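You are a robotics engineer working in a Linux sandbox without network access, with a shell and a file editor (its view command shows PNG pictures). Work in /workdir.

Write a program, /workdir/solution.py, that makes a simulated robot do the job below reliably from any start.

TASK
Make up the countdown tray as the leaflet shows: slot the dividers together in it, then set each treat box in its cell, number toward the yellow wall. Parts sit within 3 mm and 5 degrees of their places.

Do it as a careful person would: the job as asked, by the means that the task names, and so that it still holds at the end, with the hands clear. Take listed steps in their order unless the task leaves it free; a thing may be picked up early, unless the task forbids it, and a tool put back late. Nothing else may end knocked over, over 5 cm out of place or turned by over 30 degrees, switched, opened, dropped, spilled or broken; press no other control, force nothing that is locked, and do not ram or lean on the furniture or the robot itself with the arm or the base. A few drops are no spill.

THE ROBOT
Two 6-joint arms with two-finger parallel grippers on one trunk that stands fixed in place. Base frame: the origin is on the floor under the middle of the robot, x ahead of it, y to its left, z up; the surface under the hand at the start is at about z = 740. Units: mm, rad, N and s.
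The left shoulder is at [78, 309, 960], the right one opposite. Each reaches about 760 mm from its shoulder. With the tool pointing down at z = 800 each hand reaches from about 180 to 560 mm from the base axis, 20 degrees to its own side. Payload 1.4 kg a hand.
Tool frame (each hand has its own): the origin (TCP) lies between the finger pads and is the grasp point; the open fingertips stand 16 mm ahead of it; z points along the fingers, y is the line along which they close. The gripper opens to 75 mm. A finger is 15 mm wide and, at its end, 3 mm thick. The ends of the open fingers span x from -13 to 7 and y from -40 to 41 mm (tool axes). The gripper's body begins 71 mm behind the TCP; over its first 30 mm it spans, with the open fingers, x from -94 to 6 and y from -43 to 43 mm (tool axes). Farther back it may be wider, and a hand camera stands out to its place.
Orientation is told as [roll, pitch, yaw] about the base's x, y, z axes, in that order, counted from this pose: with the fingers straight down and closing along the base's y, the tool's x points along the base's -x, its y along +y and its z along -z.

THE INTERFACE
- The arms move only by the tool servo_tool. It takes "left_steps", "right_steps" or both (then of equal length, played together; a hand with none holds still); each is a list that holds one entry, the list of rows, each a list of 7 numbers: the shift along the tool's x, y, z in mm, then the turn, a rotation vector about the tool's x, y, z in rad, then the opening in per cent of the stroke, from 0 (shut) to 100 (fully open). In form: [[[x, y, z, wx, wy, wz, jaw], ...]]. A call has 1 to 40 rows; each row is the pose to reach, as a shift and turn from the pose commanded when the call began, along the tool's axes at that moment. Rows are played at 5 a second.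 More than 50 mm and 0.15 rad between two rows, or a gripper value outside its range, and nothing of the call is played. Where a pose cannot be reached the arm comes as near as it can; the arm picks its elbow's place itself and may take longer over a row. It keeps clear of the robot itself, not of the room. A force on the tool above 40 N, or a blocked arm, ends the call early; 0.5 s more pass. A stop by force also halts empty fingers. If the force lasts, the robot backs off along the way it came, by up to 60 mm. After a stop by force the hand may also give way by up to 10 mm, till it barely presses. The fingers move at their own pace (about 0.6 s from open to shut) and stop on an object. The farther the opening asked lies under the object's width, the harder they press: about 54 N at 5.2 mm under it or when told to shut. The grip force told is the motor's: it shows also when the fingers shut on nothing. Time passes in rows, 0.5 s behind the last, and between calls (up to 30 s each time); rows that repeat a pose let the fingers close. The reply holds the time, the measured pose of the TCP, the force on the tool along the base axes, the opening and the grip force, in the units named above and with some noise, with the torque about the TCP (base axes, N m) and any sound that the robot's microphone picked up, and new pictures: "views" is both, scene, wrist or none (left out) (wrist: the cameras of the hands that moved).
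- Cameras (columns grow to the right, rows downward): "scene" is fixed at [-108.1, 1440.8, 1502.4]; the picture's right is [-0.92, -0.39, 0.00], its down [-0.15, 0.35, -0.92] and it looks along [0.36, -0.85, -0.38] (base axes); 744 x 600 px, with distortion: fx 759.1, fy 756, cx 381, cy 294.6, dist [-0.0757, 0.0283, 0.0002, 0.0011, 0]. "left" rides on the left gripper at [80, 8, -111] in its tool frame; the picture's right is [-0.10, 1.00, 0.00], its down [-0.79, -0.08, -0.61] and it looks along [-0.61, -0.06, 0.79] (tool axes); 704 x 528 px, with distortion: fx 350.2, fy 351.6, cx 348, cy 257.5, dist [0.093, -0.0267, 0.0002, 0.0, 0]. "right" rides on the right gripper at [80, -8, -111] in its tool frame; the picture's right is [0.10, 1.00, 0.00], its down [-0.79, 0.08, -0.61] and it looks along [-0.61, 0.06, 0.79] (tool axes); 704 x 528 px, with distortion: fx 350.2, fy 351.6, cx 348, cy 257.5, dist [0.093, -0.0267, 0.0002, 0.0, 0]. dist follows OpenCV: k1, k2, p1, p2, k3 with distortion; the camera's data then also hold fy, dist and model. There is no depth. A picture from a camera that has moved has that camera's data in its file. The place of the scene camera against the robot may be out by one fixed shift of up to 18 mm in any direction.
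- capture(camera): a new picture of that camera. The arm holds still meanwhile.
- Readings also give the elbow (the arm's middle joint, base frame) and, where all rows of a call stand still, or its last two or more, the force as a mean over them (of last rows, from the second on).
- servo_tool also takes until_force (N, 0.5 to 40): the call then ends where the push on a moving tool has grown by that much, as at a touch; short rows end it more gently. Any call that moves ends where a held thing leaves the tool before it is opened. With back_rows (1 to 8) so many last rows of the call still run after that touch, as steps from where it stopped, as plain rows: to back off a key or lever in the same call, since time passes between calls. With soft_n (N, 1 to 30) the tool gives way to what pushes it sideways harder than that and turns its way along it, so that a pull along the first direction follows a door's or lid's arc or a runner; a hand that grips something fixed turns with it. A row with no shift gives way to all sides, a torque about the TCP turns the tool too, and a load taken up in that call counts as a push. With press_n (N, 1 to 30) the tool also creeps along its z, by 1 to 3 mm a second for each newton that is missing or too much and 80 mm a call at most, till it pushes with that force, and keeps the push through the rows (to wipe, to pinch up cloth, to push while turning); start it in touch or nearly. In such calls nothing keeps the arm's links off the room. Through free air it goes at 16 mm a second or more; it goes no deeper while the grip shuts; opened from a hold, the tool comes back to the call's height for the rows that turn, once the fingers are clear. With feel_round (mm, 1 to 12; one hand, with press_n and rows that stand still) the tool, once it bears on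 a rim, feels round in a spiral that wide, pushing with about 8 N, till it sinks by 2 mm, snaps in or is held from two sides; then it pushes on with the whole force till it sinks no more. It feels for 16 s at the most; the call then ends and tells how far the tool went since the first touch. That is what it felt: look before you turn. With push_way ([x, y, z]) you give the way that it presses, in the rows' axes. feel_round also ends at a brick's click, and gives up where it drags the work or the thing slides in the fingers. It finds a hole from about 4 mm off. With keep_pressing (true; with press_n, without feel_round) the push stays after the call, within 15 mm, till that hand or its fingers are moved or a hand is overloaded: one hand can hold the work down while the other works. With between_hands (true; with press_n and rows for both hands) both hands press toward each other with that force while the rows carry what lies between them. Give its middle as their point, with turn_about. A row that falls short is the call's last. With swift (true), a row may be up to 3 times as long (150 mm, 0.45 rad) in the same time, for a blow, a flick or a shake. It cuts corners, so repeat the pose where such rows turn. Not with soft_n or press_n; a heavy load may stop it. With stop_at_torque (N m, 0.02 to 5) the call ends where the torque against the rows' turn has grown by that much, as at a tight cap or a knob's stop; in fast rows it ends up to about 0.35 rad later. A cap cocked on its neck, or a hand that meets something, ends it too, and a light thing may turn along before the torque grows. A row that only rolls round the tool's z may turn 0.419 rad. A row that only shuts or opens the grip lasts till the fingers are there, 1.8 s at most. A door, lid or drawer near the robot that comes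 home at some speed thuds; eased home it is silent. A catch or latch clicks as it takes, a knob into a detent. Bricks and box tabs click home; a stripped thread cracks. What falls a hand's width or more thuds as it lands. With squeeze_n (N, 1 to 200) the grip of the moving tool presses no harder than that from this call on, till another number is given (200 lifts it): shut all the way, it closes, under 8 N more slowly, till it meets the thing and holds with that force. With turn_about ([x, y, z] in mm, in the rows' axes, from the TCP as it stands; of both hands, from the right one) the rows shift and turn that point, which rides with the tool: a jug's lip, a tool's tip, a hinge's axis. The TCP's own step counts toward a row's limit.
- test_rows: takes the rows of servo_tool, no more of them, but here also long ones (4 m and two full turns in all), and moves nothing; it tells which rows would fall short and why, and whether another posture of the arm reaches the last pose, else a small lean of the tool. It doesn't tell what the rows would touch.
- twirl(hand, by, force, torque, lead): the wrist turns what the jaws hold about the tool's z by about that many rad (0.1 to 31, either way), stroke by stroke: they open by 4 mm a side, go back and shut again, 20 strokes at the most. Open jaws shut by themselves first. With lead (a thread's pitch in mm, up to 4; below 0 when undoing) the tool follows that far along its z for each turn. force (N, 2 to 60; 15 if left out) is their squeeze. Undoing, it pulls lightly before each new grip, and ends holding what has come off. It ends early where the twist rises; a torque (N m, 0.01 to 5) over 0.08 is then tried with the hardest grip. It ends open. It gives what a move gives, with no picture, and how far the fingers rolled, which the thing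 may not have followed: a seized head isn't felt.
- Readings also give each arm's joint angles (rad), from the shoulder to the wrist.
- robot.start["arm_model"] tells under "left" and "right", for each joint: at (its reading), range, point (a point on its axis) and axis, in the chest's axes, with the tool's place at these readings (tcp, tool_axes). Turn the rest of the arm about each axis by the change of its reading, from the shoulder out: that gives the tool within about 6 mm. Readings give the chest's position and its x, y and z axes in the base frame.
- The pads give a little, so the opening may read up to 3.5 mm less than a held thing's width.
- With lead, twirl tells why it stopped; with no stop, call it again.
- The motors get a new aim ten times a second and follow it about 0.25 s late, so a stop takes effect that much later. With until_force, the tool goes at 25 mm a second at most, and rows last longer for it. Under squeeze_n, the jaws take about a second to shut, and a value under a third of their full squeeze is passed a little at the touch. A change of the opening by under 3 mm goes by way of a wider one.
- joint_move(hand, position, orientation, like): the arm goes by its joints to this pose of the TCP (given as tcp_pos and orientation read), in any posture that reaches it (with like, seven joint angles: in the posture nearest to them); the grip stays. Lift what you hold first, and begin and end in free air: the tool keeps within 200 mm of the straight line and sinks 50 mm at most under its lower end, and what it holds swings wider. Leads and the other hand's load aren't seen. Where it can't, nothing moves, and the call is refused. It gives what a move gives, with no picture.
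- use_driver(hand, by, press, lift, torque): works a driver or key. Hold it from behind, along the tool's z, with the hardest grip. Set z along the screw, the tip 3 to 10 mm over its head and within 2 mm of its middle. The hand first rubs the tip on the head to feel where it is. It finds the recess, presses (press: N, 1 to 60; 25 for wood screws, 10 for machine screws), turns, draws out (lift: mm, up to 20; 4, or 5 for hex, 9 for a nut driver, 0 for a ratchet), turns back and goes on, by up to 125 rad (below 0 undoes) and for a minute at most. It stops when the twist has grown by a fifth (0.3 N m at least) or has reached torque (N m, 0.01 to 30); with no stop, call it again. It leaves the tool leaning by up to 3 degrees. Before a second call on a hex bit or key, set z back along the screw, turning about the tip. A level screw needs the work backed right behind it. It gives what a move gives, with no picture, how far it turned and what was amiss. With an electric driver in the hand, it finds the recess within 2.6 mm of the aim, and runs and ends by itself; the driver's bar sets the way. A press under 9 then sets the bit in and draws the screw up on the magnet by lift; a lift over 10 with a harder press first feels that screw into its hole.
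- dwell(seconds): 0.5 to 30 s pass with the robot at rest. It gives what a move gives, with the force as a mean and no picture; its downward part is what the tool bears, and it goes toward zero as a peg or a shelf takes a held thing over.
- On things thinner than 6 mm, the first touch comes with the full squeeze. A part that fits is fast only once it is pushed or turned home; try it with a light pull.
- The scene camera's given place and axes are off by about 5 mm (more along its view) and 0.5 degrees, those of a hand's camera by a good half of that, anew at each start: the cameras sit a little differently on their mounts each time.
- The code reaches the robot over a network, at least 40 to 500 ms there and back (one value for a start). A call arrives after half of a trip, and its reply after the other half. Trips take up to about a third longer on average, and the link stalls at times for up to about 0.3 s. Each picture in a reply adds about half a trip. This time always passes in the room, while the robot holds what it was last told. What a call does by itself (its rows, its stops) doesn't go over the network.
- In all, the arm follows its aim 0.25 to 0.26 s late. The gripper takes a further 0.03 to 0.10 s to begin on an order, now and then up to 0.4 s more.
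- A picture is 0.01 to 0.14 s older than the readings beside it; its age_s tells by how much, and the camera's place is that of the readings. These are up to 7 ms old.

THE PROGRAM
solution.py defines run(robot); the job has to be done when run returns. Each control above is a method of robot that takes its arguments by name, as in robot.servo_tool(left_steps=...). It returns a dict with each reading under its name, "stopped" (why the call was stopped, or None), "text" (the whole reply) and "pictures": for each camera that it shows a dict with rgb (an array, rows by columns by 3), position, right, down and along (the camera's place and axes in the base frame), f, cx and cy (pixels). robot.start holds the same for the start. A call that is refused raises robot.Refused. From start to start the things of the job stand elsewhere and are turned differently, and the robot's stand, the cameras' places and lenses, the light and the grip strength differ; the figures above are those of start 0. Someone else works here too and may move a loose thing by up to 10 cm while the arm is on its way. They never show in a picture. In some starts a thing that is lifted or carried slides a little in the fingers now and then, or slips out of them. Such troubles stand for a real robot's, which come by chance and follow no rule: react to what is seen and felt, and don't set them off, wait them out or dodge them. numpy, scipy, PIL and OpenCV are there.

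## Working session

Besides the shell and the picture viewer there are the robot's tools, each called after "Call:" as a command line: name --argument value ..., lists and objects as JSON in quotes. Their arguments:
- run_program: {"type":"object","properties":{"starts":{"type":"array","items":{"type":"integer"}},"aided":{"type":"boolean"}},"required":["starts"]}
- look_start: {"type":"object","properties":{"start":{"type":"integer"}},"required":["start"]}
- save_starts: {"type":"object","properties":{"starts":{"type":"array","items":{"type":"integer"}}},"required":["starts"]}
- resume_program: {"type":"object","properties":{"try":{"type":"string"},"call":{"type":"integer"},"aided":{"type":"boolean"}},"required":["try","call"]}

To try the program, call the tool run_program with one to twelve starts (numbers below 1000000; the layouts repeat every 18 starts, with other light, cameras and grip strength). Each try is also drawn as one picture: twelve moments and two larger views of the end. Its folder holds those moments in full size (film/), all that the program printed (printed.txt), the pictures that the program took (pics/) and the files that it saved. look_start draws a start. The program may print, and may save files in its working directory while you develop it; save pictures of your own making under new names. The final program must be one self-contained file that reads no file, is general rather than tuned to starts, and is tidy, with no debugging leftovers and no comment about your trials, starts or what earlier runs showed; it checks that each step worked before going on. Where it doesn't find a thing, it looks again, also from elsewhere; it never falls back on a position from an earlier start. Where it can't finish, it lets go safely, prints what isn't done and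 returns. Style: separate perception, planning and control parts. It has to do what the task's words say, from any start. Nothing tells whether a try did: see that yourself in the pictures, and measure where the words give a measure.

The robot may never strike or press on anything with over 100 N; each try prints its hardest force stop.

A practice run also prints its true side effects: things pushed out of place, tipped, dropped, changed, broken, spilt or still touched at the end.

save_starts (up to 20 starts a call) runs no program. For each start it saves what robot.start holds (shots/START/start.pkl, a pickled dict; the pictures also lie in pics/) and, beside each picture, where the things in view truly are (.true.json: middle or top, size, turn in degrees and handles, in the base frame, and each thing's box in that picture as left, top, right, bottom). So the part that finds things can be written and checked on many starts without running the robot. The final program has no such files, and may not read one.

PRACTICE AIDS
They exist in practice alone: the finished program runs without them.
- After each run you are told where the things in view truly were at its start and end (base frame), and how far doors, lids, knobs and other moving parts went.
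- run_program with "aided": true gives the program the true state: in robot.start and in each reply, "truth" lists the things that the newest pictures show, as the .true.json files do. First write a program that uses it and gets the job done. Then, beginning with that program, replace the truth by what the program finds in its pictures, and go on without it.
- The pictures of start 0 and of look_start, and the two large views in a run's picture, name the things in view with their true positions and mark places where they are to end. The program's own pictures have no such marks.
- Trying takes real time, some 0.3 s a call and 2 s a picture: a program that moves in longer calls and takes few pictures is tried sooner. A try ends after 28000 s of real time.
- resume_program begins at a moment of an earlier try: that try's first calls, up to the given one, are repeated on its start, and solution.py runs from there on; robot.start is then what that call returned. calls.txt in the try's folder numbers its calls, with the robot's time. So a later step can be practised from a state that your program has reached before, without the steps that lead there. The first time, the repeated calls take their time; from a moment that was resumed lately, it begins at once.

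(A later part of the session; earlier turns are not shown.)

Call:
run_program --starts '[38,39,41,43,48,51]'

```text
start 38: the program ran to its end; ended at 235 s after 115 calls; force stops 0; side effects: none; picture: runs/008_start38/film.png
truly, at the start (base frame, mm): black divider middle [530.0, 120.0, 760.0], turned 0.0 degrees; purple divider middle [530.0, 162.0, 760.0], turned 0.0 degrees; black divider middle [530.0, 204.0, 760.0], turned 0.0 degrees; purple divider middle [530.0, 246.0, 760.0], turned 0.0 degrees; orange treat box middle [578.0, -521.0, 769.0], turned -162.0 degrees; white treat box middle [500.0, 422.0, 769.0], turned 77.0 degrees; green treat box middle [462.0, -233.0, 775.0], turned 153.0 degrees; purple treat box middle [688.0, -425.0, 775.0], turned 76.0 degrees; yellow treat box middle [404.0, 365.0, 772.0], turned 40.0 degrees; red treat box middle [661.0, -244.0, 775.0], turned -32.0 degrees; teal treat box middle [542.0, -148.0, 775.0], turned -57.0 degrees; pink treat box middle [676.0, 370.0, 772.0], turned 84.0 degrees; black treat box middle [461.0, -335.0, 775.0], turned -30.0 degrees
truly, at the end (base frame, mm): black divider middle [557.0, 2.0, 791.0], turned -90.0 degrees; purple divider middle [530.0, 162.0, 760.0], turned 0.0 degrees; black divider middle [530.0, 204.0, 760.0], turned 0.0 degrees; purple divider middle [530.0, 246.0, 760.0], turned 0.0 degrees; orange treat box middle [578.0, -521.0, 769.0], turned -162.0 degrees; white treat box middle [500.0, 422.0, 769.0], turned 77.0 degrees; green treat box middle [462.0, -233.0, 775.0], turned 153.0 degrees; purple treat box middle [688.0, -425.0, 775.0], turned 76.0 degrees; yellow treat box middle [404.0, 365.0, 772.0], turned 40.0 degrees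; red treat box middle [661.0, -244.0, 775.0], turned -32.0 degrees; teal treat box middle [542.0, -148.0, 775.0], turned -57.0 degrees; pink treat box middle [676.0, 370.0, 772.0], turned 84.0 degrees; black treat box middle [461.0, -335.0, 775.0], turned -30.0 degrees
  0.69  36.31]
      feet [-77.93   2.03  21.84  82.45   1.54  35.93]
      feet [-77.85   1.71  21.3   82.5    0.87  35.74]
      feet [-77.74   2.14  23.11  82.61   1.21  37.53]
      feet [-77.6    3.81  28.28  83.26   3.14  34.9 ]
   MISSED
   look 75 True 326 tray 151 231 [0.22 3.4 ] 0.19
      feet [-75.09   4.24  28.58  85.76   2.74  35.41]
      feet [-75.09   4.24  28.58  85.76   2.74  35.41]
   look 77 True 343 tray 191 229 [0.32 3.48] 0.27
   recheck 36 37 [-0.01  0.04 -0.02  0.01  0.01  0.01]
      settle 1.51 [ 1.05 -0.28  1.6 ] [-0.08 -2.97  7.13 -8.52 -1.15  3.06]
      settle 0.76 [ 0.16 -0.48  0.82] [-0.41 -1.25  4.81 -5.8  -1.44  1.47]
      settle 2.31 [1.36 1.42 0.03] [ 0.9  -1.4   4.89 -4.73 -1.36  1.48]
      settle 1.41 [-1.02 -0.57 -1.36] [ 0.28 -0.99  1.95 -2.55 -1.32  1.34]
      feet [-78.95  -2.33  30.14  81.45  -2.52  44.14]
      feet [-79.21  -0.41  22.4   81.1   -0.59  37.24]
      feet [-78.61  -0.64  21.61  81.83  -1.89  35.01]
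      feet [-79.64  -0.03  21.97  80.77  -0.97  35.7 ]
      feet [-79.41  -0.21  21.72  81.03  -0.7   35.1 ]
      feet [-80.11  -0.45  20.34  80.86  -0.94  23.14]
      feet [-78.91  -0.11   4.86  82.07  -0.49   6.95]
   MISSED
   look 88 True 262 tray 234 246 [0.21 4.98] 0.08
      feet [-78.32   0.14   5.05  82.66   0.64   7.33]
      feet [-78.32   0.14   5.05  82.66   0.64   7.33]
   look 90 True 340 tray 249 294 [-0.49  5.3 ] 0.12
   recheck 33 37 [-0.04  0.03 -0.02  0.01  0.01  0.01]
      settle 0.54 [ 0.12  0.07 -0.64] [-0.3  -2.21  3.71 -3.62 -2.93  0.29]
      feet [-79.71   0.01  30.96  80.73   0.37  44.31]
      feet [-79.54   1.44  26.65  80.77   1.66  41.48]
   MISSED
   look 93 True 294 tray 204 274 [-0.64  5.02] 0.08
      feet [-80.14   1.92  27.01  80.16   2.44  41.93]
      feet [-80.14   1.92  27.01  80.16   2.44  41.93]
SETBACK the divider does not enter its grooves
   look 95 True 296 tray 221 265 [-0.41  5.13] 0.12
   look 98 True 357 tray 264 279 [-0.53  5.44] 0.09
   look 100 True 983 tray 251 251 [-0.55  5.16] 0.12
   look 102 True 870 tray 264 282 [-0.29  5.31] 0.07
black divider t 211.2
   look 104 True 331 tray 120 122 [-0.64  5.39] -0.01
   rack 12 12 [  1.44 125.34   0.  ]
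SETBACK the fingers did not close on the divider
   look 107 True 196 tray 112 120 [-0.61  5.2 ] -0.03
   look 110 True 379 tray 127 135 [-0.49  5.18] -0.05
   look 112 True 1074 tray 308 321 [-0.45  5.17] 0.07
   look 114 True 1077 tray 251 257 [-0.47  5.09] 0.06
real 426 cpu 15 calls 116 pics 35

start 39: the program ran to its end; ended at 771 s after 308 calls; force stops 0; side effects: none; picture: runs/008_start39/film.png
truly, at the start (base frame, mm): black divider middle [480.0, 70.0, 760.0], turned 0.0 degrees; purple divider middle [480.0, 112.0, 760.0], turned 0.0 degrees; black divider middle [480.0, 154.0, 760.0], turned 0.0 degrees; purple divider middle [480.0, 196.0, 760.0], turned 0.0 degrees; orange treat box middle [473.0, -559.0, 769.0], turned -165.0 degrees; white treat box middle [500.0, 288.0, 775.0], turned -54.0 degrees; green treat box middle [603.0, -315.0, 775.0], turned -45.0 degrees; purple treat box middle [371.0, -252.0, 775.0], turned -115.0 degrees; yellow treat box middle [281.0, 211.0, 769.0], turned 165.0 degrees; red treat box middle [333.0, -460.0, 772.0], turned -47.0 degrees; teal treat box middle [636.0, -555.0, 769.0], turned -85.0 degrees; pink treat box middle [631.0, 166.0, 775.0], turned -7.0 degrees; black treat box middle [644.0, -187.0, 775.0], turned -76.0 degrees; countdown tray middle [480.0, -55.0, 762.0], turned -90.0 degrees; countdown project board middle [515.0, -105.0, 747.0], turned -90.0 degrees
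truly, at the end (base frame, mm): purple divider middle [481.0, -84.0, 764.0], turned 0.0 degrees; black divider middle [455.0, -58.0, 764.0], turned -90.0 degrees; purple divider middle [481.0, -31.0, 764.0], turned 0.0 degrees; orange treat box middle [533.0, -3.0, 779.0], turned -90.0 degrees; white treat box middle [534.0, -59.0, 779.0], turned -90.0 degrees; green treat box middle [535.0, -110.0, 779.0], turned -90.0 degrees; purple treat box middle [481.0, -3.0, 779.0], turned -90.0 degrees; yellow treat box middle [483.0, -56.0, 779.0], turned -91.0 degrees; red treat box middle [482.0, -109.0, 779.0], turned -90.0 degrees; teal treat box middle [636.0, -555.0, 769.0], turned -85.0 degrees; pink treat box middle [430.0, -59.0, 779.0], turned -90.0 degrees; black treat box middle [428.0, -111.0, 779.0], turned -90.0 degrees
0.92 sup 0.41 col 0.86 [ 0.72 -1.19 -0.52  0.09 -0.19 -1.8 ] [0.42 0.6  0.36 1.13 0.76 0.37]
      box [-0.6   1.51 22.21 -0.04  0.11 -0.03]
      box [ 0.76  1.05  4.9   0.08 -0.07  0.32]
   MISSED
      box [ 0.76  1.05  4.9   0.08 -0.07  0.32]
   look 242 True 557 tray 44 60 [ 0.4  -1.59] -0.34
   held shown 0.92 sup 0.86 col 1.00 [ 2.07 -0.68 -0.03 -0.4  -4.9   0.87] [0.11 0.49 0.3  0.95 0.29 0.18]
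      box [ 1.85 -2.9  26.49 -0.5  -0.52  0.23]
   MISSED
      box [ 1.85 -2.9  26.49 -0.5  -0.52  0.23]
   look 245 True 568 tray 23 30 [ 0.4  -1.59] -0.34
   held shown 0.92 sup 0.94 col 1.00 [ 0.04 -0.99 -0.42 -1.9  -0.63  0.18] [0.1  0.49 0.28 1.12 0.19 0.23]
      box [ 1.55 -0.94 23.33 -0.03 -0.19  0.17]
      box [ 1.91 -1.12  2.04 -0.23 -0.42  0.06]
   MISSED
      box [ 1.91 -1.12  2.04 -0.23 -0.42  0.06]
SETBACK it does not enter its cell
   look 249 True 603 tray 22 32 [ 0.4  -1.59] -0.34
   look 252 True 797 tray 21 43 [ 0.4  -1.59] -0.34
   look 255 True 734 tray 112 119 [ 0.54 -1.72] -0.25
   look 258 True 1038 tray 184 211 [ 0.74 -1.86] -0.24
pink treat box t 656.1
  plan left 2.3 pitch 32 False
   look 260 True 274 tray 0 0 [ 0.74 -1.86] -0.24
   box shown 0.96 sup 0.00 col 0.00 knob -0.16 lead 0.23 [ -0.     0.    -0.11   0.21   0.8  -89.53]
   look 262 True 795 tray 50 52 [ 0.74 -1.86] -0.24
   look 264 True 1245 tray 122 162 [ 0.55 -1.82] -0.29
   look 266 True 1173 tray 179 220 [ 0.65 -1.95] -0.28
   look 268 True 1075 tray 181 213 [ 0.71 -1.86] -0.30
   look 270 True 767 tray 0 0 [ 0.71 -1.86] -0.30
   look 272 False 0 tray 0 0 [ 0.71 -1.86] -0.30
   look 274 True 104 tray 0 0 [ 0.71 -1.86] -0.30
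   look 276 True 802 tray 113 122 [ 0.5  -1.76] -0.30
   look 278 True 501 tray 65 86 [ 0.58 -1.87] -0.18
   look 280 True 811 tray 19 25 [ 0.58 -1.87] -0.18
   look 283 True 742 tray 137 143 [ 0.59 -1.93] -0.22
   look 285 True 1427 tray 228 244 [ 0.58 -1.86] -0.29
   look 287 True 1237 tray 79 82 [ 0.53 -1.73] -0.24
   look 289 True 635 tray 0 0 [ 0.53 -1.73] -0.24
   look 291 True 742 tray 0 0 [ 0.53 -1.73] -0.24
   look 293 True 779 tray 167 175 [ 0.33 -1.87] -0.23
   look 295 True 1107 tray 160 176 [ 0.46 -1.98] -0.29
   look 297 True 699 tray 137 144 [ 0.11 -1.9 ] -0.20
SETBACK it is not to be seen
   look 298 True 706 tray 147 151 [ 0.01 -1.92] -0.21
   look 301 True 551 tray 222 249 [ 0.19 -1.61] -0.14
   look 304 True 191 tray 0 0 [ 0.19 -1.61] -0.14
   look 307 True 133 tray 42 42 [ 0.19 -1.61] -0.14
real 977 cpu 29 calls 309 pics 88

start 41: the program ran to its end; ended at 584 s after 249 calls; force stops 0; side effects: none; picture: runs/008_start41/film.png
truly, at the start (base frame, mm): black divider middle [530.0, 270.0, 760.0], turned 0.0 degrees; purple divider middle [530.0, 312.0, 760.0], turned 0.0 degrees; black divider middle [530.0, 354.0, 760.0], turned 0.0 degrees; purple divider middle [530.0, 396.0, 760.0], turned 0.0 degrees; orange treat box middle [540.0, -62.0, 775.0], turned -10.0 degrees; white treat box middle [531.0, 554.0, 769.0], turned -116.0 degrees; green treat box middle [441.0, -357.0, 769.0], turned -136.0 degrees; purple treat box middle [563.0, -171.0, 775.0], turned 7.0 degrees; yellow treat box middle [447.0, 508.0, 773.0], turned -137.0 degrees; red treat box middle [477.0, 15.0, 775.0], turned -6.0 degrees; teal treat box middle [709.0, -214.0, 775.0], turned -56.0 degrees; pink treat box middle [666.0,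 206.0, 775.0], turned -80.0 degrees; black treat box middle [638.0, 5.0, 775.0], turned 76.0 degrees
truly, at the end (base frame, mm): black divider middle [558.0, 145.0, 764.0], turned -90.0 degrees; purple divider middle [531.0, 118.0, 764.0], turned 0.0 degrees; black divider middle [505.0, 145.0, 764.0], turned -90.0 degrees; purple divider middle [531.0, 172.0, 764.0], turned 0.0 degrees; orange treat box middle [586.0, 197.0, 779.0], turned -91.0 degrees; white treat box middle [586.0, 144.0, 779.0], turned -91.0 degrees; green treat box middle [582.0, 91.0, 779.0], turned -90.0 degrees; purple treat box middle [534.0, 198.0, 779.0], turned -91.0 degrees; yellow treat box middle [533.0, 144.0, 779.0], turned -91.0 degrees; red treat box middle [532.0, 92.0, 779.0], turned -90.0 degrees; teal treat box middle [480.0, 199.0, 779.0], turned -91.0 degrees; pink treat box middle [479.0, 145.0, 779.0], turned -91.0 degrees; black treat box middle [480.0, 93.0, 779.0], turned -90.0 degrees
 [ 0.16 -0.53  3.08 -0.32  0.12 -0.15]
black treat box t 444.1
  plan right 3.8 pitch 48 [-162.25  -71.7 ]
   look 198 True 245 tray 37 37 [1.29 0.43] -0.50
   box shown 1.00 sup 1.13 col 0.86 knob 0.96 lead 2.60 [-0.17 -0.33 -0.21 -0.17  0.23 -0.25]
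   at knob [-1.02  1.35 -0.74 -0.13  0.03 -0.12]
   gap 13.2
  plan left 0.9 pitch 8 False
   look 207 True 678 tray 28 32 [1.29 0.43] -0.50
   box shown 1.00 sup 0.89 col 1.00 knob 1.00 lead 1.23 [ 1.02  0.86  0.25  0.08 -0.57  0.24]
   at knob [-0.86  0.45  0.65 -0.29 -0.02  0.32]
   gap 13.2
   look 211 True 1269 tray 129 156 [1.04 0.32] -0.36
   held shown 0.90 sup 1.02 col 1.00 [ 0.07 -0.01  1.23 -0.23 -0.56  0.42] [0.17 0.26 0.34 0.42 0.19 0.29]
      box [ 1.62 -0.54 22.14 -0.12 -0.3  -0.03]
      box [ 1.95 -0.53  1.14 -0.12 -0.3  -0.02]
   look 216 True 1223 tray 180 205 [1.03 0.3 ] -0.37
   PLACED shown 1.00 sup 0.64 col 0.83 [ 0.47  0.35  2.79 -0.27  0.17 -0.15]
pink treat box t 502.8
  plan left 2.3 pitch 40 False
   look 218 True 282 tray 1 1 [1.03 0.3 ] -0.37
   box shown 0.79 sup 1.01 col 0.94 knob 0.86 lead 1.24 [-0.38  0.08  0.23  0.07 -0.07 -0.05]
   at knob [-1.    1.13 -0.46  0.01 -0.3  -0.17]
   gap 13.2
   look 222 True 522 tray 92 107 [1.06 0.39] -0.47
   held shown 0.97 sup 1.26 col 0.94 [ 1.5  -0.45 -0.56 -0.3  -0.99  0.12] [0.18 0.09 0.16 0.15 0.19 0.16]
      box [-0.44 -0.14 19.51  0.    0.12 -0.02]
      box [ 1.36 -0.74  0.29 -0.23 -0.23 -0.02]
   look 227 True 574 tray 132 146 [0.89 0.41] -0.39
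   PLACED shown 0.83 sup 0.87 col 0.59 [-1.07  0.14  1.47 -0.43 -0.29 -0.68]
teal treat box t 525.1
  plan right 3.8 pitch 48 [-170.98   67.14]
   look 230 False 75 tray 0 0 [0.89 0.41] -0.39
   box shown 0.77 sup 1.38 col 1.00 knob 1.00 lead 1.16 [-1.71 -0.39  1.35 -1.19  0.13 -0.45]
   at knob [ 1.44  1.7   0.57 -0.24  0.13 -0.09]
   gap 13.4
  plan left 0.9 pitch 0 False
   look 239 True 672 tray 126 140 [0.97 0.34] -0.36
   box shown 1.00 sup 0.92 col 0.83 knob 0.95 lead 0.65 [-2.83 -3.04  0.34  0.08 -0.36  1.34]
   at knob [-0.15 -0.73 -0.47  0.33  0.03 -0.17]
   gap 13.0
   look 243 True 1488 tray 108 118 [1.04 0.5 ] -0.34
   held shown 0.89 sup 1.10 col 1.00 [ 0.67 -0.18  1.12 -0.63 -0.82 -0.55] [0.14 0.29 0.35 0.44 0.19 0.26]
      box [ 1.02 -0.22 22.39 -0.03 -0.16  0.01]
      box [ 1.45 -0.45  1.44 -0.15 -0.23 -0.16]
   look 248 True 1474 tray 109 121 [0.99 0.48] -0.33
   PLACED shown 1.00 sup 0.93 col 0.83 [ 2.18  0.19  2.14  0.07 -1.67 -0.13]
real 732 cpu 27 calls 250 pics 60

start 43: the program ran to its end; ended at 526 s after 218 calls; force stops 0; side effects: none; picture: runs/008_start43/film.png
truly, at the start (base frame, mm): black divider middle [530.0, 220.0, 760.0], turned 0.0 degrees; purple divider middle [530.0, 262.0, 760.0], turned 0.0 degrees; black divider middle [530.0, 304.0, 760.0], turned 0.0 degrees; purple divider middle [530.0, 346.0, 760.0], turned 0.0 degrees; orange treat box middle [531.0, -420.0, 769.0], turned -43.0 degrees; white treat box middle [714.0, 451.0, 774.0], turned 146.0 degrees; green treat box middle [334.0, -223.0, 769.0], turned 66.0 degrees; purple treat box middle [721.0, -284.0, 774.0], turned -51.0 degrees; yellow treat box middle [721.0, 315.0, 774.0], turned 147.0 degrees; red treat box middle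 [692.0, -34.0, 775.0], turned 60.0 degrees; teal treat box middle [593.0, -138.0, 775.0], turned -18.0 degrees; pink treat box middle [592.0, 497.0, 769.0], turned 108.0 degrees; black treat box middle [404.0, -316.0, 773.0], turned -17.0 degrees; countdown tray middle [530.0, 95.0, 762.0], turned -90.0 degrees; countdown project board middle [565.0, 45.0, 747.0], turned -90.0 degrees
truly, at the end (base frame, mm): black divider middle [556.0, 96.0, 764.0], turned -90.0 degrees; purple divider middle [530.0, 70.0, 764.0], turned 0.0 degrees; black divider middle [503.0, 96.0, 764.0], turned -90.0 degrees; purple divider middle [530.0, 122.0, 764.0], turned 0.0 degrees; orange treat box middle [584.0, 150.0, 779.0], turned -90.0 degrees; white treat box middle [584.0, 98.0, 779.0], turned -90.0 degrees; green treat box middle [583.0, 42.0, 779.0], turned -90.0 degrees; purple treat box middle [721.0, -284.0, 774.0], turned -51.0 degrees; yellow treat box middle [532.0, 98.0, 779.0], turned -90.0 degrees; red treat box middle [531.0, 43.0, 779.0], turned -90.0 degrees; teal treat box middle [593.0, -138.0, 775.0], turned -18.0 degrees; pink treat box middle [592.0, 497.0, 769.0], turned 108.0 degrees; black treat box middle [404.0, -316.0, 773.0], turned -17.0 degrees
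 -0.44 -0.05]
   look 161 True 686 tray 106 113 [-0.6   1.61] -0.27
   PLACED shown 0.96 sup 0.84 col 0.67 [ 0.84  0.56  0.9  -1.91 -0.4  -0.47]
red treat box t 389.9
  plan right 4.7 pitch 56 [-162.25  -31.36]
   look 164 True 130 tray 10 10 [-0.6   1.61] -0.27
   box shown 1.00 sup 1.26 col 0.86 knob 1.00 lead 1.67 [ 1.54  1.59  1.71  0.22 -0.29 -0.27]
   at knob [-0.91  1.72 -1.07 -0.13  0.21  0.02]
   gap 13.3
  plan left 1.6 pitch 24 False
   look 173 True 590 tray 51 52 [-0.6   1.61] -0.27
   box shown 1.00 sup 1.00 col 1.00 knob 1.00 lead 1.35 [ 0.    0.11  0.2  -0.1  -0.74  0.1 ]
   at knob [-1.42  0.66 -0.48 -0.24  0.17  0.46]
   gap 13.1
   look 177 True 707 tray 74 77 [-0.67  0.99] -0.27
   held shown 0.92 sup 0.94 col 1.00 [ 0.4   0.27  0.76  0.   -0.66  0.53] [0.2  0.25 0.31 0.41 0.19 0.33]
      box [-1.19  1.86 18.26  0.26  0.03 -0.09]
      box [ 1.11  1.    0.65 -0.06 -0.17  0.01]
   look 182 True 746 tray 170 178 [-0.12  1.09] -0.04
   PLACED shown 1.00 sup 0.72 col 0.67 [-0.23  0.45  1.71 -0.12 -0.41  0.09]
yellow treat box t 451.1
  plan left 4.6 pitch 56 [-158.04 -155.51]
   look 184 True 169 tray 0 0 [-0.12  1.09] -0.04
   box shown 0.79 sup 1.38 col 0.97 knob 1.00 lead 1.76 [ 2.03 -1.5   0.53 -0.65 -0.91 -0.27]
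   at knob [-0.33  0.44  1.34 -0.06 -0.24  0.15]
   gap 13.3
  plan left 1.5 pitch 16 False
   look 192 True 314 tray 0 0 [-0.12  1.09] -0.04
   box shown 1.00 sup 0.91 col 1.00 knob 0.95 lead 0.86 [-1.12  0.31  0.18  0.03 -0.8   0.02]
   at knob [-1.44 -0.07 -3.13 -0.31  0.18  0.42]
   gap 12.9
   look 196 True 1069 tray 141 146 [0.06 1.02] 0.08
   held shown 0.92 sup 1.07 col 1.00 [-0.01  0.1   0.83  0.29 -0.57  0.5 ] [0.18 0.24 0.34 0.35 0.18 0.28]
      box [ 0.43 -0.17 22.05 -0.05 -0.13  0.18]
      box [ 1.35  1.26  1.31  0.06 -0.41 -0.15]
   look 201 True 1096 tray 164 169 [0.08 1.1 ] 0.08
   PLACED shown 1.00 sup 0.74 col 0.67 [ 0.31  1.73  2.42  0.09 -0.21 -0.11]
purple treat box t 499.6
SETBACK it is out of reach
   look 202 True 1069 tray 159 166 [0.03 1.15] 0.11
   look 205 True 1376 tray 156 160 [0.2  1.03] -0.01
   look 207 True 1527 tray 277 289 [-0.03  1.17] 0.01
   look 209 True 1099 tray 219 226 [-0.05  1.22] 0.01
purple treat box t 509.9
SETBACK it is out of reach
   look 210 True 1099 tray 217 222 [-0.04  1.19] 0.02
   look 213 True 1212 tray 215 239 [0.08 1.08] 0.01
   look 215 True 1600 tray 259 268 [-0.18  1.22] 0.02
   look 217 True 1041 tray 256 266 [-0.18  1.21] 0.03
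real 662 cpu 26 calls 219 pics 54

start 48: the program ran to its end; ended at 309 s after 148 calls; force stops 0; side effects: none; picture: runs/008_start48/film.png
truly, at the start (base frame, mm): black divider middle [480.0, 170.0, 760.0], turned 0.0 degrees; purple divider middle [480.0, 212.0, 760.0], turned 0.0 degrees; black divider middle [480.0, 254.0, 760.0], turned 0.0 degrees; purple divider middle [480.0, 296.0, 760.0], turned 0.0 degrees; orange treat box middle [564.0, -394.0, 775.0], turned 5.0 degrees; white treat box middle [610.0, 419.0, 772.0], turned -134.0 degrees; green treat box middle [633.0, -14.0, 775.0], turned -101.0 degrees; purple treat box middle [232.0, -221.0, 769.0], turned -65.0 degrees; yellow treat box middle [344.0, 252.0, 772.0], turned -174.0 degrees; red treat box middle [441.0, -231.0, 775.0], turned 123.0 degrees; teal treat box middle [476.0, -87.0, 775.0], turned -110.0 degrees; pink treat box middle [375.0, 359.0, 775.0], turned -8.0 degrees; black treat box middle [532.0, -207.0, 775.0], turned -85.0 degrees
truly, at the end (base frame, mm): black divider middle [506.0, 45.0, 764.0], turned -90.0 degrees; purple divider middle [480.0, 19.0, 764.0], turned 0.0 degrees; black divider middle [454.0, 45.0, 764.0], turned -90.0 degrees; purple divider middle [480.0, 72.0, 764.0], turned 0.0 degrees; orange treat box middle [538.0, -340.0, 775.0], turned 20.0 degrees; white treat box middle [534.0, 45.0, 779.0], turned -90.0 degrees; green treat box middle [533.0, -7.0, 779.0], turned -90.0 degrees; purple treat box middle [232.0, -221.0, 769.0], turned -65.0 degrees; yellow treat box middle [344.0, 252.0, 772.0], turned -174.0 degrees; red treat box middle [441.0, -231.0, 775.0], turned 123.0 degrees; teal treat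 box middle [476.0, -87.0, 775.0], turned -110.0 degrees; pink treat box middle [375.0, 359.0, 775.0], turned -8.0 degrees; black treat box middle [532.0, -207.0, 775.0], turned -85.0 degrees
0.04]
      box [-0.51 -0.5   0.16 -0.18 -0.07 -0.08]
   look 105 True 283 tray 98 103 [0.2  0.57] -0.14
   PLACED shown 0.84 sup 0.82 col 0.59 [-1.24  1.54  0.61 -0.35 -0.22 -0.02]
white treat box t 231.8
  plan left 2.0 pitch 32 False
   look 107 True 641 tray 18 20 [0.2  0.57] -0.14
   box shown 0.75 sup 1.17 col 1.00 knob 0.89 lead 1.42 [-2.06 -0.32  1.37 -1.05  0.72  1.27]
   at knob [-2.07  1.15 -2.4  -0.34 -0.29  0.27]
   gap 13.1
   look 111 True 565 tray 70 78 [0.1  0.43] -0.08
   held shown 0.97 sup 0.99 col 1.00 [ 0.29 -0.12  0.77 -0.62 -0.19 -0.43] [0.19 0.1  0.26 0.2  0.21 0.19]
      box [-0.63  0.65 20.95 -0.07 -0.15  0.08]
      box [ 1.15 -0.16  0.83 -0.25 -0.2   0.13]
   look 116 True 669 tray 122 127 [0.16 0.25] -0.04
   PLACED shown 0.76 sup 0.79 col 0.80 [ 0.55  1.08  0.46  1.47 -0.54  0.61]
orange treat box t 256.1
  plan right 3.6 pitch 16 [-165.02  -35.06]
   look 119 True 306 tray 0 0 [0.16 0.25] -0.04
   box shown 1.00 sup 1.39 col 1.00 knob 1.00 lead 1.86 [-1.64  1.81  2.5   0.36  3.81 -2.4 ]
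   at knob [ 0.11  2.28 -2.51 -0.23  0.06 -0.24]
   gap 13.2
   [call 122] stopped in row 9 (right hand): the held thing left the tool; the commanded pose is now the measured one []
SETBACK the right arm stopped short: stopped in row 9 (right hand): the held thing left the tool; the commanded pose is now the measured one
   look 124 True 535 tray 0 0 [0.16 0.25] -0.04
   look 127 True 596 tray 0 0 [0.16 0.25] -0.04
   look 129 True 968 tray 29 34 [0.16 0.25] -0.04
   look 131 True 786 tray 0 0 [0.16 0.25] -0.04
orange treat box t 281.8
  plan right 3.6 pitch 16 [-165.02  -35.06]
   look 133 True 269 tray 0 0 [0.16 0.25] -0.04
   box shown 1.00 sup 0.20 col 0.47 knob 0.19 lead 0.09 [ 2.57  4.75 -3.58  1.43  0.99 92.6 ]
  plan right 3.5 pitch 16 [-165.02  -35.06]
   look 135 True 333 tray 0 0 [0.16 0.25] -0.04
   box shown 1.00 sup 1.05 col 1.00 knob 1.00 lead 1.57 [ 0.09  0.1   0.07 -0.12 -0.08  0.39]
   at knob [ 0.3   0.35 -0.45 -0.11 -0.09  0.04]
   gap 13.3
   [call 138] stopped in row 8 (right hand): the held thing left the tool; the commanded pose is now the measured one []
SETBACK the right arm stopped short: stopped in row 8 (right hand): the held thing left the tool; the commanded pose is now the measured one
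   look 140 True 486 tray 0 0 [0.16 0.25] -0.04
   look 143 True 530 tray 0 0 [0.16 0.25] -0.04
   look 145 True 939 tray 27 37 [0.16 0.25] -0.04
   look 147 True 783 tray 0 0 [0.16 0.25] -0.04
real 467 cpu 19 calls 149 pics 41

start 51: the program ran to its end; ended at 550 s after 238 calls; force stops 0; side effects: none; picture: runs/008_start51/film.png
truly, at the start (base frame, mm): black divider middle [480.0, 220.0, 760.0], turned 0.0 degrees; purple divider middle [480.0, 262.0, 760.0], turned 0.0 degrees; black divider middle [480.0, 304.0, 760.0], turned 0.0 degrees; purple divider middle [480.0, 346.0, 760.0], turned 0.0 degrees; orange treat box middle [639.0, -297.0, 775.0], turned -173.0 degrees; white treat box middle [336.0, 155.0, 772.0], turned -14.0 degrees; green treat box middle [463.0, -195.0, 775.0], turned -47.0 degrees; purple treat box middle [373.0, -376.0, 772.0], turned -90.0 degrees; yellow treat box middle [507.0, 518.0, 769.0], turned 61.0 degrees; red treat box middle [585.0, -427.0, 769.0], turned 102.0 degrees; teal treat box middle [547.0, -127.0, 775.0], turned 66.0 degrees; pink treat box middle [641.0, 139.0, 775.0], turned 0.0 degrees; black treat box middle [437.0, -334.0, 775.0], turned -102.0 degrees; countdown project board middle [515.0, 45.0, 747.0], turned -90.0 degrees; countdown tray middle [480.0, 95.0, 762.0], turned -90.0 degrees
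truly, at the end (base frame, mm): black divider middle [507.0, 96.0, 764.0], turned -90.0 degrees; purple divider middle [480.0, 70.0, 764.0], turned 0.0 degrees; black divider middle [454.0, 96.0, 764.0], turned -90.0 degrees; purple divider middle [480.0, 123.0, 764.0], turned 0.0 degrees; orange treat box middle [534.0, 148.0, 779.0], turned -90.0 degrees; white treat box middle [535.0, 96.0, 779.0], turned -90.0 degrees; green treat box middle [534.0, 43.0, 779.0], turned -90.0 degrees; purple treat box middle [480.0, 149.0, 779.0], turned -90.0 degrees; yellow treat box middle [482.0, 95.0, 779.0], turned -90.0 degrees; red treat box middle [481.0, 44.0, 779.0], turned -90.0 degrees; teal treat box middle [429.0, 149.0, 779.0], turned -90.0 degrees; pink treat box middle [429.0, 95.0, 779.0], turned -90.0 degrees; black treat box middle [427.0, 43.0, 779.0], turned -90.0 degrees
 13.0
  plan left 1.0 pitch 0 False
   look 195 True 1058 tray 133 136 [0.14 1.26] -0.13
   box shown 1.00 sup 0.84 col 1.00 knob 0.85 lead 1.16 [ 1.28  1.38  0.24 -0.05 -0.19  1.  ]
   at knob [-1.23  0.55 -0.78  0.11  0.03 -0.05]
   gap 13.0
   look 199 True 1383 tray 195 204 [0.18 1.24] -0.26
   held shown 0.88 sup 1.12 col 1.00 [ 0.07  0.21  1.73 -0.21 -0.85 -0.02] [0.14 0.26 0.38 0.41 0.19 0.27]
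      box [ 0.13  0.01 21.27  0.04 -0.24 -0.03]
      box [ 1.47 -0.57  2.26 -0.15 -0.44 -0.03]
   MISSED
      box [ 1.47 -0.57  2.26 -0.15 -0.44 -0.03]
   look 203 True 1367 tray 193 204 [0.18 1.22] -0.27
   held shown 0.88 sup 1.12 col 1.00 [-0.05 -0.14  0.31 -0.14 -0.02  0.11] [0.14 0.27 0.38 0.43 0.19 0.26]
      box [-0.66  0.07 20.3   0.1  -0.1  -0.08]
      box [ 1.61 -0.55  2.44 -0.19 -0.28 -0.07]
   MISSED
      box [ 1.61 -0.55  2.44 -0.19 -0.28 -0.07]
   look 207 True 1352 tray 191 202 [0.2  1.22] -0.28
   held shown 0.88 sup 1.04 col 1.00 [-0.   -0.22  0.14 -0.31 -0.05  0.12] [0.14 0.3  0.37 0.46 0.19 0.27]
      box [ 2.13  0.   21.38  0.03 -0.15  0.08]
      box [ 1.4  -0.14  2.29 -0.2  -0.41 -0.08]
   MISSED
      box [ 1.4  -0.14  2.29 -0.2  -0.41 -0.08]
   look 211 True 1350 tray 192 204 [0.24 1.18] -0.26
   held shown 0.88 sup 1.10 col 1.00 [ 0.06 -0.13 -0.13 -0.1  -0.05 -0.09] [0.14 0.28 0.37 0.43 0.19 0.26]
      box [-0.17 -0.47 20.12  0.02 -0.32 -0.03]
      box [ 0.97 -1.13  1.97 -0.21 -0.43 -0.02]
   look 216 True 1362 tray 189 204 [0.18 1.22] -0.27
   PLACED shown 1.00 sup 0.83 col 0.83 [ 2.1  -1.02  2.36 -0.31 -1.87 -0.05]
teal treat box t 490.6
  plan right 3.0 pitch 16 [-168.    -29.59]
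   look 219 True 1009 tray 34 38 [0.18 1.22] -0.27
   box shown 1.00 sup 1.01 col 1.00 knob 1.00 lead 1.30 [-0.05 -0.43  0.16  0.12  0.05  0.25]
   at knob [-1.36  1.72 -2.59 -0.17 -0.48 -0.13]
   gap 13.0
  plan left 0.7 pitch 0 False
   look 228 True 842 tray 61 69 [0.11 1.35] -0.25
   box shown 1.00 sup 0.91 col 0.96 knob 1.00 lead 0.51 [-1.26  0.78  0.23 -0.1  -0.55 -0.15]
   at knob [-1.34 -0.35 -0.45 -0.09 -0.09  0.14]
   gap 13.0
   look 232 True 1493 tray 112 138 [0.17 1.33] -0.24
   held shown 0.88 sup 1.11 col 1.00 [ 0.33  0.37  1.32  0.21 -0.55 -0.01] [0.14 0.27 0.36 0.41 0.19 0.26]
      box [ 1.19  0.59 22.37  0.16 -0.34 -0.03]
      box [ 1.33 -0.01  1.31  0.04 -0.34  0.11]
   look 237 True 1460 tray 104 132 [0.14 1.16] -0.25
   PLACED shown 1.00 sup 0.77 col 0.83 [ 1.31  0.29  2.37 -0.23 -1.04  0.01]
real 713 cpu 28 calls 239 pics 59
```

```bash
cd /workdir; grep -v "settle" runs/008_start38/printed.txt | cut -c1-100 | awk '!(/feet/ && $0==p){print} {p=$0}' | sed -n 7,95p
```

```text
black divider [  0. 125.   0.]
black divider [  0. 209.   0.]
purple divider [  0. 167.   0.]
purple divider [  0. 251.   0.]
green treat box (array([ -67.73, -227.66,    0.1 ]), -207, 0, '1.36')
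white treat box (array([-30.07, 427.28,  -5.95]), 78, 0, '1.19')
orange treat box (array([  48.05, -515.74,   -5.98]), -161, 0, '1.37')
red treat box (array([ 130.76, -238.91,    0.04]), -32, 0, '1.31')
yellow treat box (array([-123.92,  369.25,   -6.01]), 42, 0, '0.87')
purple treat box (array([ 158.44, -419.98,   -0.01]), 76, 1, '1.08')
black treat box (array([ -68.97, -330.13,    0.13]), -30, 0, '1.07')
pink treat box (array([146.6 , 371.47,  -2.9 ]), 84, 7, '1.89')
teal treat box (array([  11.96, -143.16,    0.03]), -57, 0, '1.08')
black divider t 21.7
   look 20 True 335 tray 254 254 [0.06 0.17] -0.08
   rack 159 167 [  1.44 125.18   0.  ]
   look 23 True 231 tray 158 172 [-0.14  0.28] -0.13
   held 34 36 [ 0.34 -0.1  -0.64 -0.07  0.12  0.07]
   look 26 True 306 tray 225 265 [-0.01  0.25] 0.02
   recheck 33 33 [ 0.38  0.03  0.11  0.01  0.08 -0.  ]
      feet [-79.4   -0.31  31.98  81.02  -0.48  45.66]
      feet [-78.28   0.37  22.76  82.07   0.24  37.26]
      feet [-79.09  -0.33  22.04  81.39  -1.39  34.91]
      feet [-79.52   0.37  20.9   80.89  -0.36  34.65]
      feet [-79.39  -0.1   21.08  81.06  -0.62  34.44]
      feet [-80.54   0.3   20.45  80.44   0.21  22.93]
      feet [-78.11   0.46   3.84  82.86  -0.14   6.94]
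   MISSED
   look 34 True 241 tray 228 244 [0.72 1.35] -0.15
      feet [-78.18   0.16   4.13  82.79   0.46   7.31]
   look 36 True 324 tray 276 297 [0.28 1.72] -0.08
   recheck 32 35 [ 0.04  0.04 -0.01  0.01  0.01 -0.  ]
      feet [-79.72  -0.58  30.78  80.68  -0.86  44.6 ]
      feet [-79.39   3.51  26.83  80.89   3.28  42.01]
   MISSED
   look 42 True 278 tray 197 221 [0.27 1.75] -0.10
      feet [-78.19   2.97  27.11  82.08   2.46  42.43]
   look 44 True 302 tray 164 199 [0.21 2.01] -0.01
   recheck 30 36 [-0.01  0.02 -0.    0.01  0.01  0.01]
      feet [-79.96   1.06  30.08  80.42   0.94  44.14]
      feet [-77.84   2.66  26.99  82.47   2.66  41.89]
   MISSED
   look 50 True 281 tray 243 267 [0.13 1.74] -0.18
      feet [-78.83   2.89  27.06  81.46   3.56  42.12]
   look 52 True 290 tray 176 210 [0.18 2.43] -0.09
   recheck 27 28 [-0.02  0.01  0.01  0.01  0.01  0.01]
      feet [-80.02  -1.1   28.39  80.36  -0.64  42.47]
      feet [-78.45   0.82  25.98  81.78   0.74  41.72]
   MISSED
   look 58 True 262 tray 196 269 [0.05 1.88] -0.15
      feet [-78.69   0.79  26.03  81.54   0.85  41.81]
   look 60 True 281 tray 258 267 [0.27 1.8 ] -0.12
   recheck 30 30 [-0.03  0.01  0.    0.01  0.01  0.01]
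      feet [-79.39   0.08  31.61  80.98  -0.01  45.8 ]
      feet [-78.73   2.32  26.23  81.55   2.41  41.46]
   MISSED
   look 66 True 291 tray 193 261 [0.05 1.81] -0.13
      feet [-79.47   3.06  26.85  80.81   3.35  42.06]
   look 68 True 296 tray 214 218 [0.35 1.68] -0.05
   recheck 30 35 [-0.02  0.03 -0.01  0.01  0.01  0.01]
      feet [-79.06   1.63  32.54  81.34   1.    46.42]
      feet [-76.71   1.66  20.46  83.51   0.69  36.31]
      feet [-77.93   2.03  21.84  82.45   1.54  35.93]
      feet [-77.85   1.71  21.3   82.5    0.87  35.74]
      feet [-77.74   2.14  23.11  82.61   1.21  37.53]
      feet [-77.6    3.81  28.28  83.26   3.14  34.9 ]
   MISSED
   look 75 True 326 tray 151 231 [0.22 3.4 ] 0.19
      feet [-75.09   4.24  28.58  85.76   2.74  35.41]
   look 77 True 343 tray 191 229 [0.32 3.48] 0.27
   recheck 36 37 [-0.01  0.04 -0.02  0.01  0.01  0.01]
      feet [-78.95  -2.33  30.14  81.45  -2.52  44.14]
      feet [-79.21  -0.41  22.4   81.1   -0.59  37.24]
      feet [-78.61  -0.64  21.61  81.83  -1.89  35.01]
      feet [-79.64  -0.03  21.97  80.77  -0.97  35.7 ]
      feet [-79.41  -0.21  21.72  81.03  -0.7   35.1 ]
      feet [-80.11  -0.45  20.34  80.86  -0.94  23.14]
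      feet [-78.91  -0.11   4.86  82.07  -0.49   6.95]
   MISSED
   look 88 True 262 tray 234 246 [0.21 4.98] 0.08
      feet [-78.32   0.14   5.05  82.66   0.64   7.33]
   look 90 True 340 tray 249 294 [-0.49  5.3 ] 0.12
   recheck 33 37 [-0.04  0.03 -0.02  0.01  0.01  0.01]
      feet [-79.71   0.01  30.96  80.73   0.37  44.31]
      feet [-79.54   1.44  26.65  80.77   1.66  41.48]
   MISSED
   look 93 True 294 tray 204 274 [-0.64  5.02] 0.08
      feet [-80.14   1.92  27.01  80.16   2.44  41.93]
SETBACK the divider does not enter its grooves
```

```bash
cd /workdir; for r in 39 41 43 48 51; do echo $r; awk '/divider t /{if(n)print n,m,g; n=$0;m=0;g=0} /box t /{if(n)print n,m,g; n=$0;m=0;g=0} /MISSED/{m++} /feet/{g++} END{print n,m,g}' runs/008_start$r/printed.txt | awk '{printf "%s:%s(m%s) ", $1,$(NF-2),$(NF-1)} END{print ""}'; done; grep -h "held shown" runs/008_start39/printed.txt | cut -c1-90; grep -h "recheck" runs/008_start39/printed.txt runs/008_start48/printed.txt
```

```text
39
black:23.6(m1) black:103.8(m0) purple:158.8(m2) purple:264.3(m1) green:335.9(m0) white:366.8(m0) orange:397.4(m0) red:429.6(m0) yellow:457.6(m0) purple:492.9(m0) black:523.7(m0) pink:548.8(m7) pink:656.1(m0) 
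41
black:21.1(m0) black:74.0(m1) purple:138.5(m0) purple:182.4(m0) green:218.0(m0) white:273.1(m0) orange:297.8(m2) red:340.6(m0) yellow:367.4(m0) purple:392.0(m0) black:444.1(m0) pink:502.8(m0) teal:525.1(m0) 
43
black:21.9(m0) black:77.4(m0) purple:120.4(m0) purple:161.3(m1) green:229.7(m0) white:287.4(m0) orange:334.5(m0) red:389.9(m0) yellow:451.1(m0) purple:499.6(m0) purple:509.9(m0) 
48
black:21.1(m0) black:75.1(m0) purple:121.7(m0) purple:166.7(m0) green:210.0(m0) white:231.8(m0) orange:256.1(m0) orange:281.8(m0) 
51
black:18.8(m0) black:65.9(m1) purple:128.2(m0) purple:165.9(m0) green:207.8(m0) white:235.7(m0) orange:263.5(m0) red:291.8(m0) yellow:322.2(m0) purple:356.9(m0) black:387.6(m0) pink:411.2(m3) teal:490.6(m0) 
   held shown 0.93 sup 1.02 col 1.00 [-0.43 -0.86  2.12 -1.4  -0.74 -0.45] [0.16 0.22 0.27
   held shown 0.95 sup 1.30 col 1.00 [ 0.46  0.39 -0.26  0.69 -0.19 -0.53] [0.12 0.16 0.17
   held shown 0.97 sup 1.27 col 1.00 [ 0.51 -0.08  0.3  -0.21 -0.7   0.3 ] [0.12 0.15 0.17
   held shown 0.91 sup 0.99 col 1.00 [-0.6   0.12 -0.11  0.37 -0.5  -0.28] [0.15 0.26 0.34
   held shown 0.93 sup 1.30 col 1.00 [-0.48  0.07  0.33 -0.15 -0.2   0.72] [0.15 0.09 0.22
   held shown 0.90 sup 1.47 col 1.00 [ 0.3  -0.04 -0.37 -0.14  0.02 -0.05] [0.13 0.13 0.26
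   held shown 0.95 sup 0.78 col 1.00 [ 1.33 -0.3  -0.23 -0.2  -1.11 -0.2 ] [0.21 0.24 0.24
   held shown 0.92 sup 0.29 col 0.86 [ 1.45 -0.53  0.21  0.74  0.56  1.76] [0.6  0.7  0.4 
   held shown 0.93 sup 0.28 col 0.86 [ 0.25 -0.31 -0.35  0.16 -0.06 -0.06] [0.57 0.73 0.38
   held shown 0.92 sup 0.29 col 0.86 [ 0.19 -0.3  -0.07 -0.29 -0.17  0.31] [0.56 0.67 0.37
   held shown 0.92 sup 0.35 col 0.86 [ 0.26 -0.33 -0.16 -0.06 -0.14  0.23] [0.44 0.58 0.33
   held shown 0.92 sup 0.41 col 0.86 [ 0.72 -1.19 -0.52  0.09 -0.19 -1.8 ] [0.42 0.6  0.36
   held shown 0.92 sup 0.86 col 1.00 [ 2.07 -0.68 -0.03 -0.4  -4.9   0.87] [0.11 0.49 0.3 
   held shown 0.92 sup 0.94 col 1.00 [ 0.04 -0.99 -0.42 -1.9  -0.63  0.18] [0.1  0.49 0.28
   recheck 68 69 [ 0.04  0.07 -0.    0.05 -0.02 -0.02]
   recheck 69 70 [ 0.06  0.04 -0.03  0.06 -0.03  0.01]
   recheck 54 54 [-0.    0.01  0.02  0.03  0.01 -0.02]
   recheck 67 69 [ 0.02 -0.01  0.01 -0.01 -0.01 -0.05]
   recheck 61 63 [-0.01 -0.04  0.02 -0.   -0.01 -0.04]
   recheck 62 62 [ 0.24 -0.04  0.06  0.01  0.03 -0.02]
   recheck 54 54 [-0.    0.01  0.03  0.03  0.01 -0.01]
   recheck 52 52 [-0.    0.01  0.02  0.03  0.01  0.  ]
   recheck 62 62 [-0.   -0.02 -0.01 -0.02  0.    0.03]
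   recheck 49 49 [-0.    0.   -0.03 -0.05 -0.02 -0.04]
   recheck 57 60 [-0.   -0.02  0.02 -0.01 -0.   -0.01]
   recheck 65 65 [-0.   -0.01  0.04  0.02  0.01  0.01]
```

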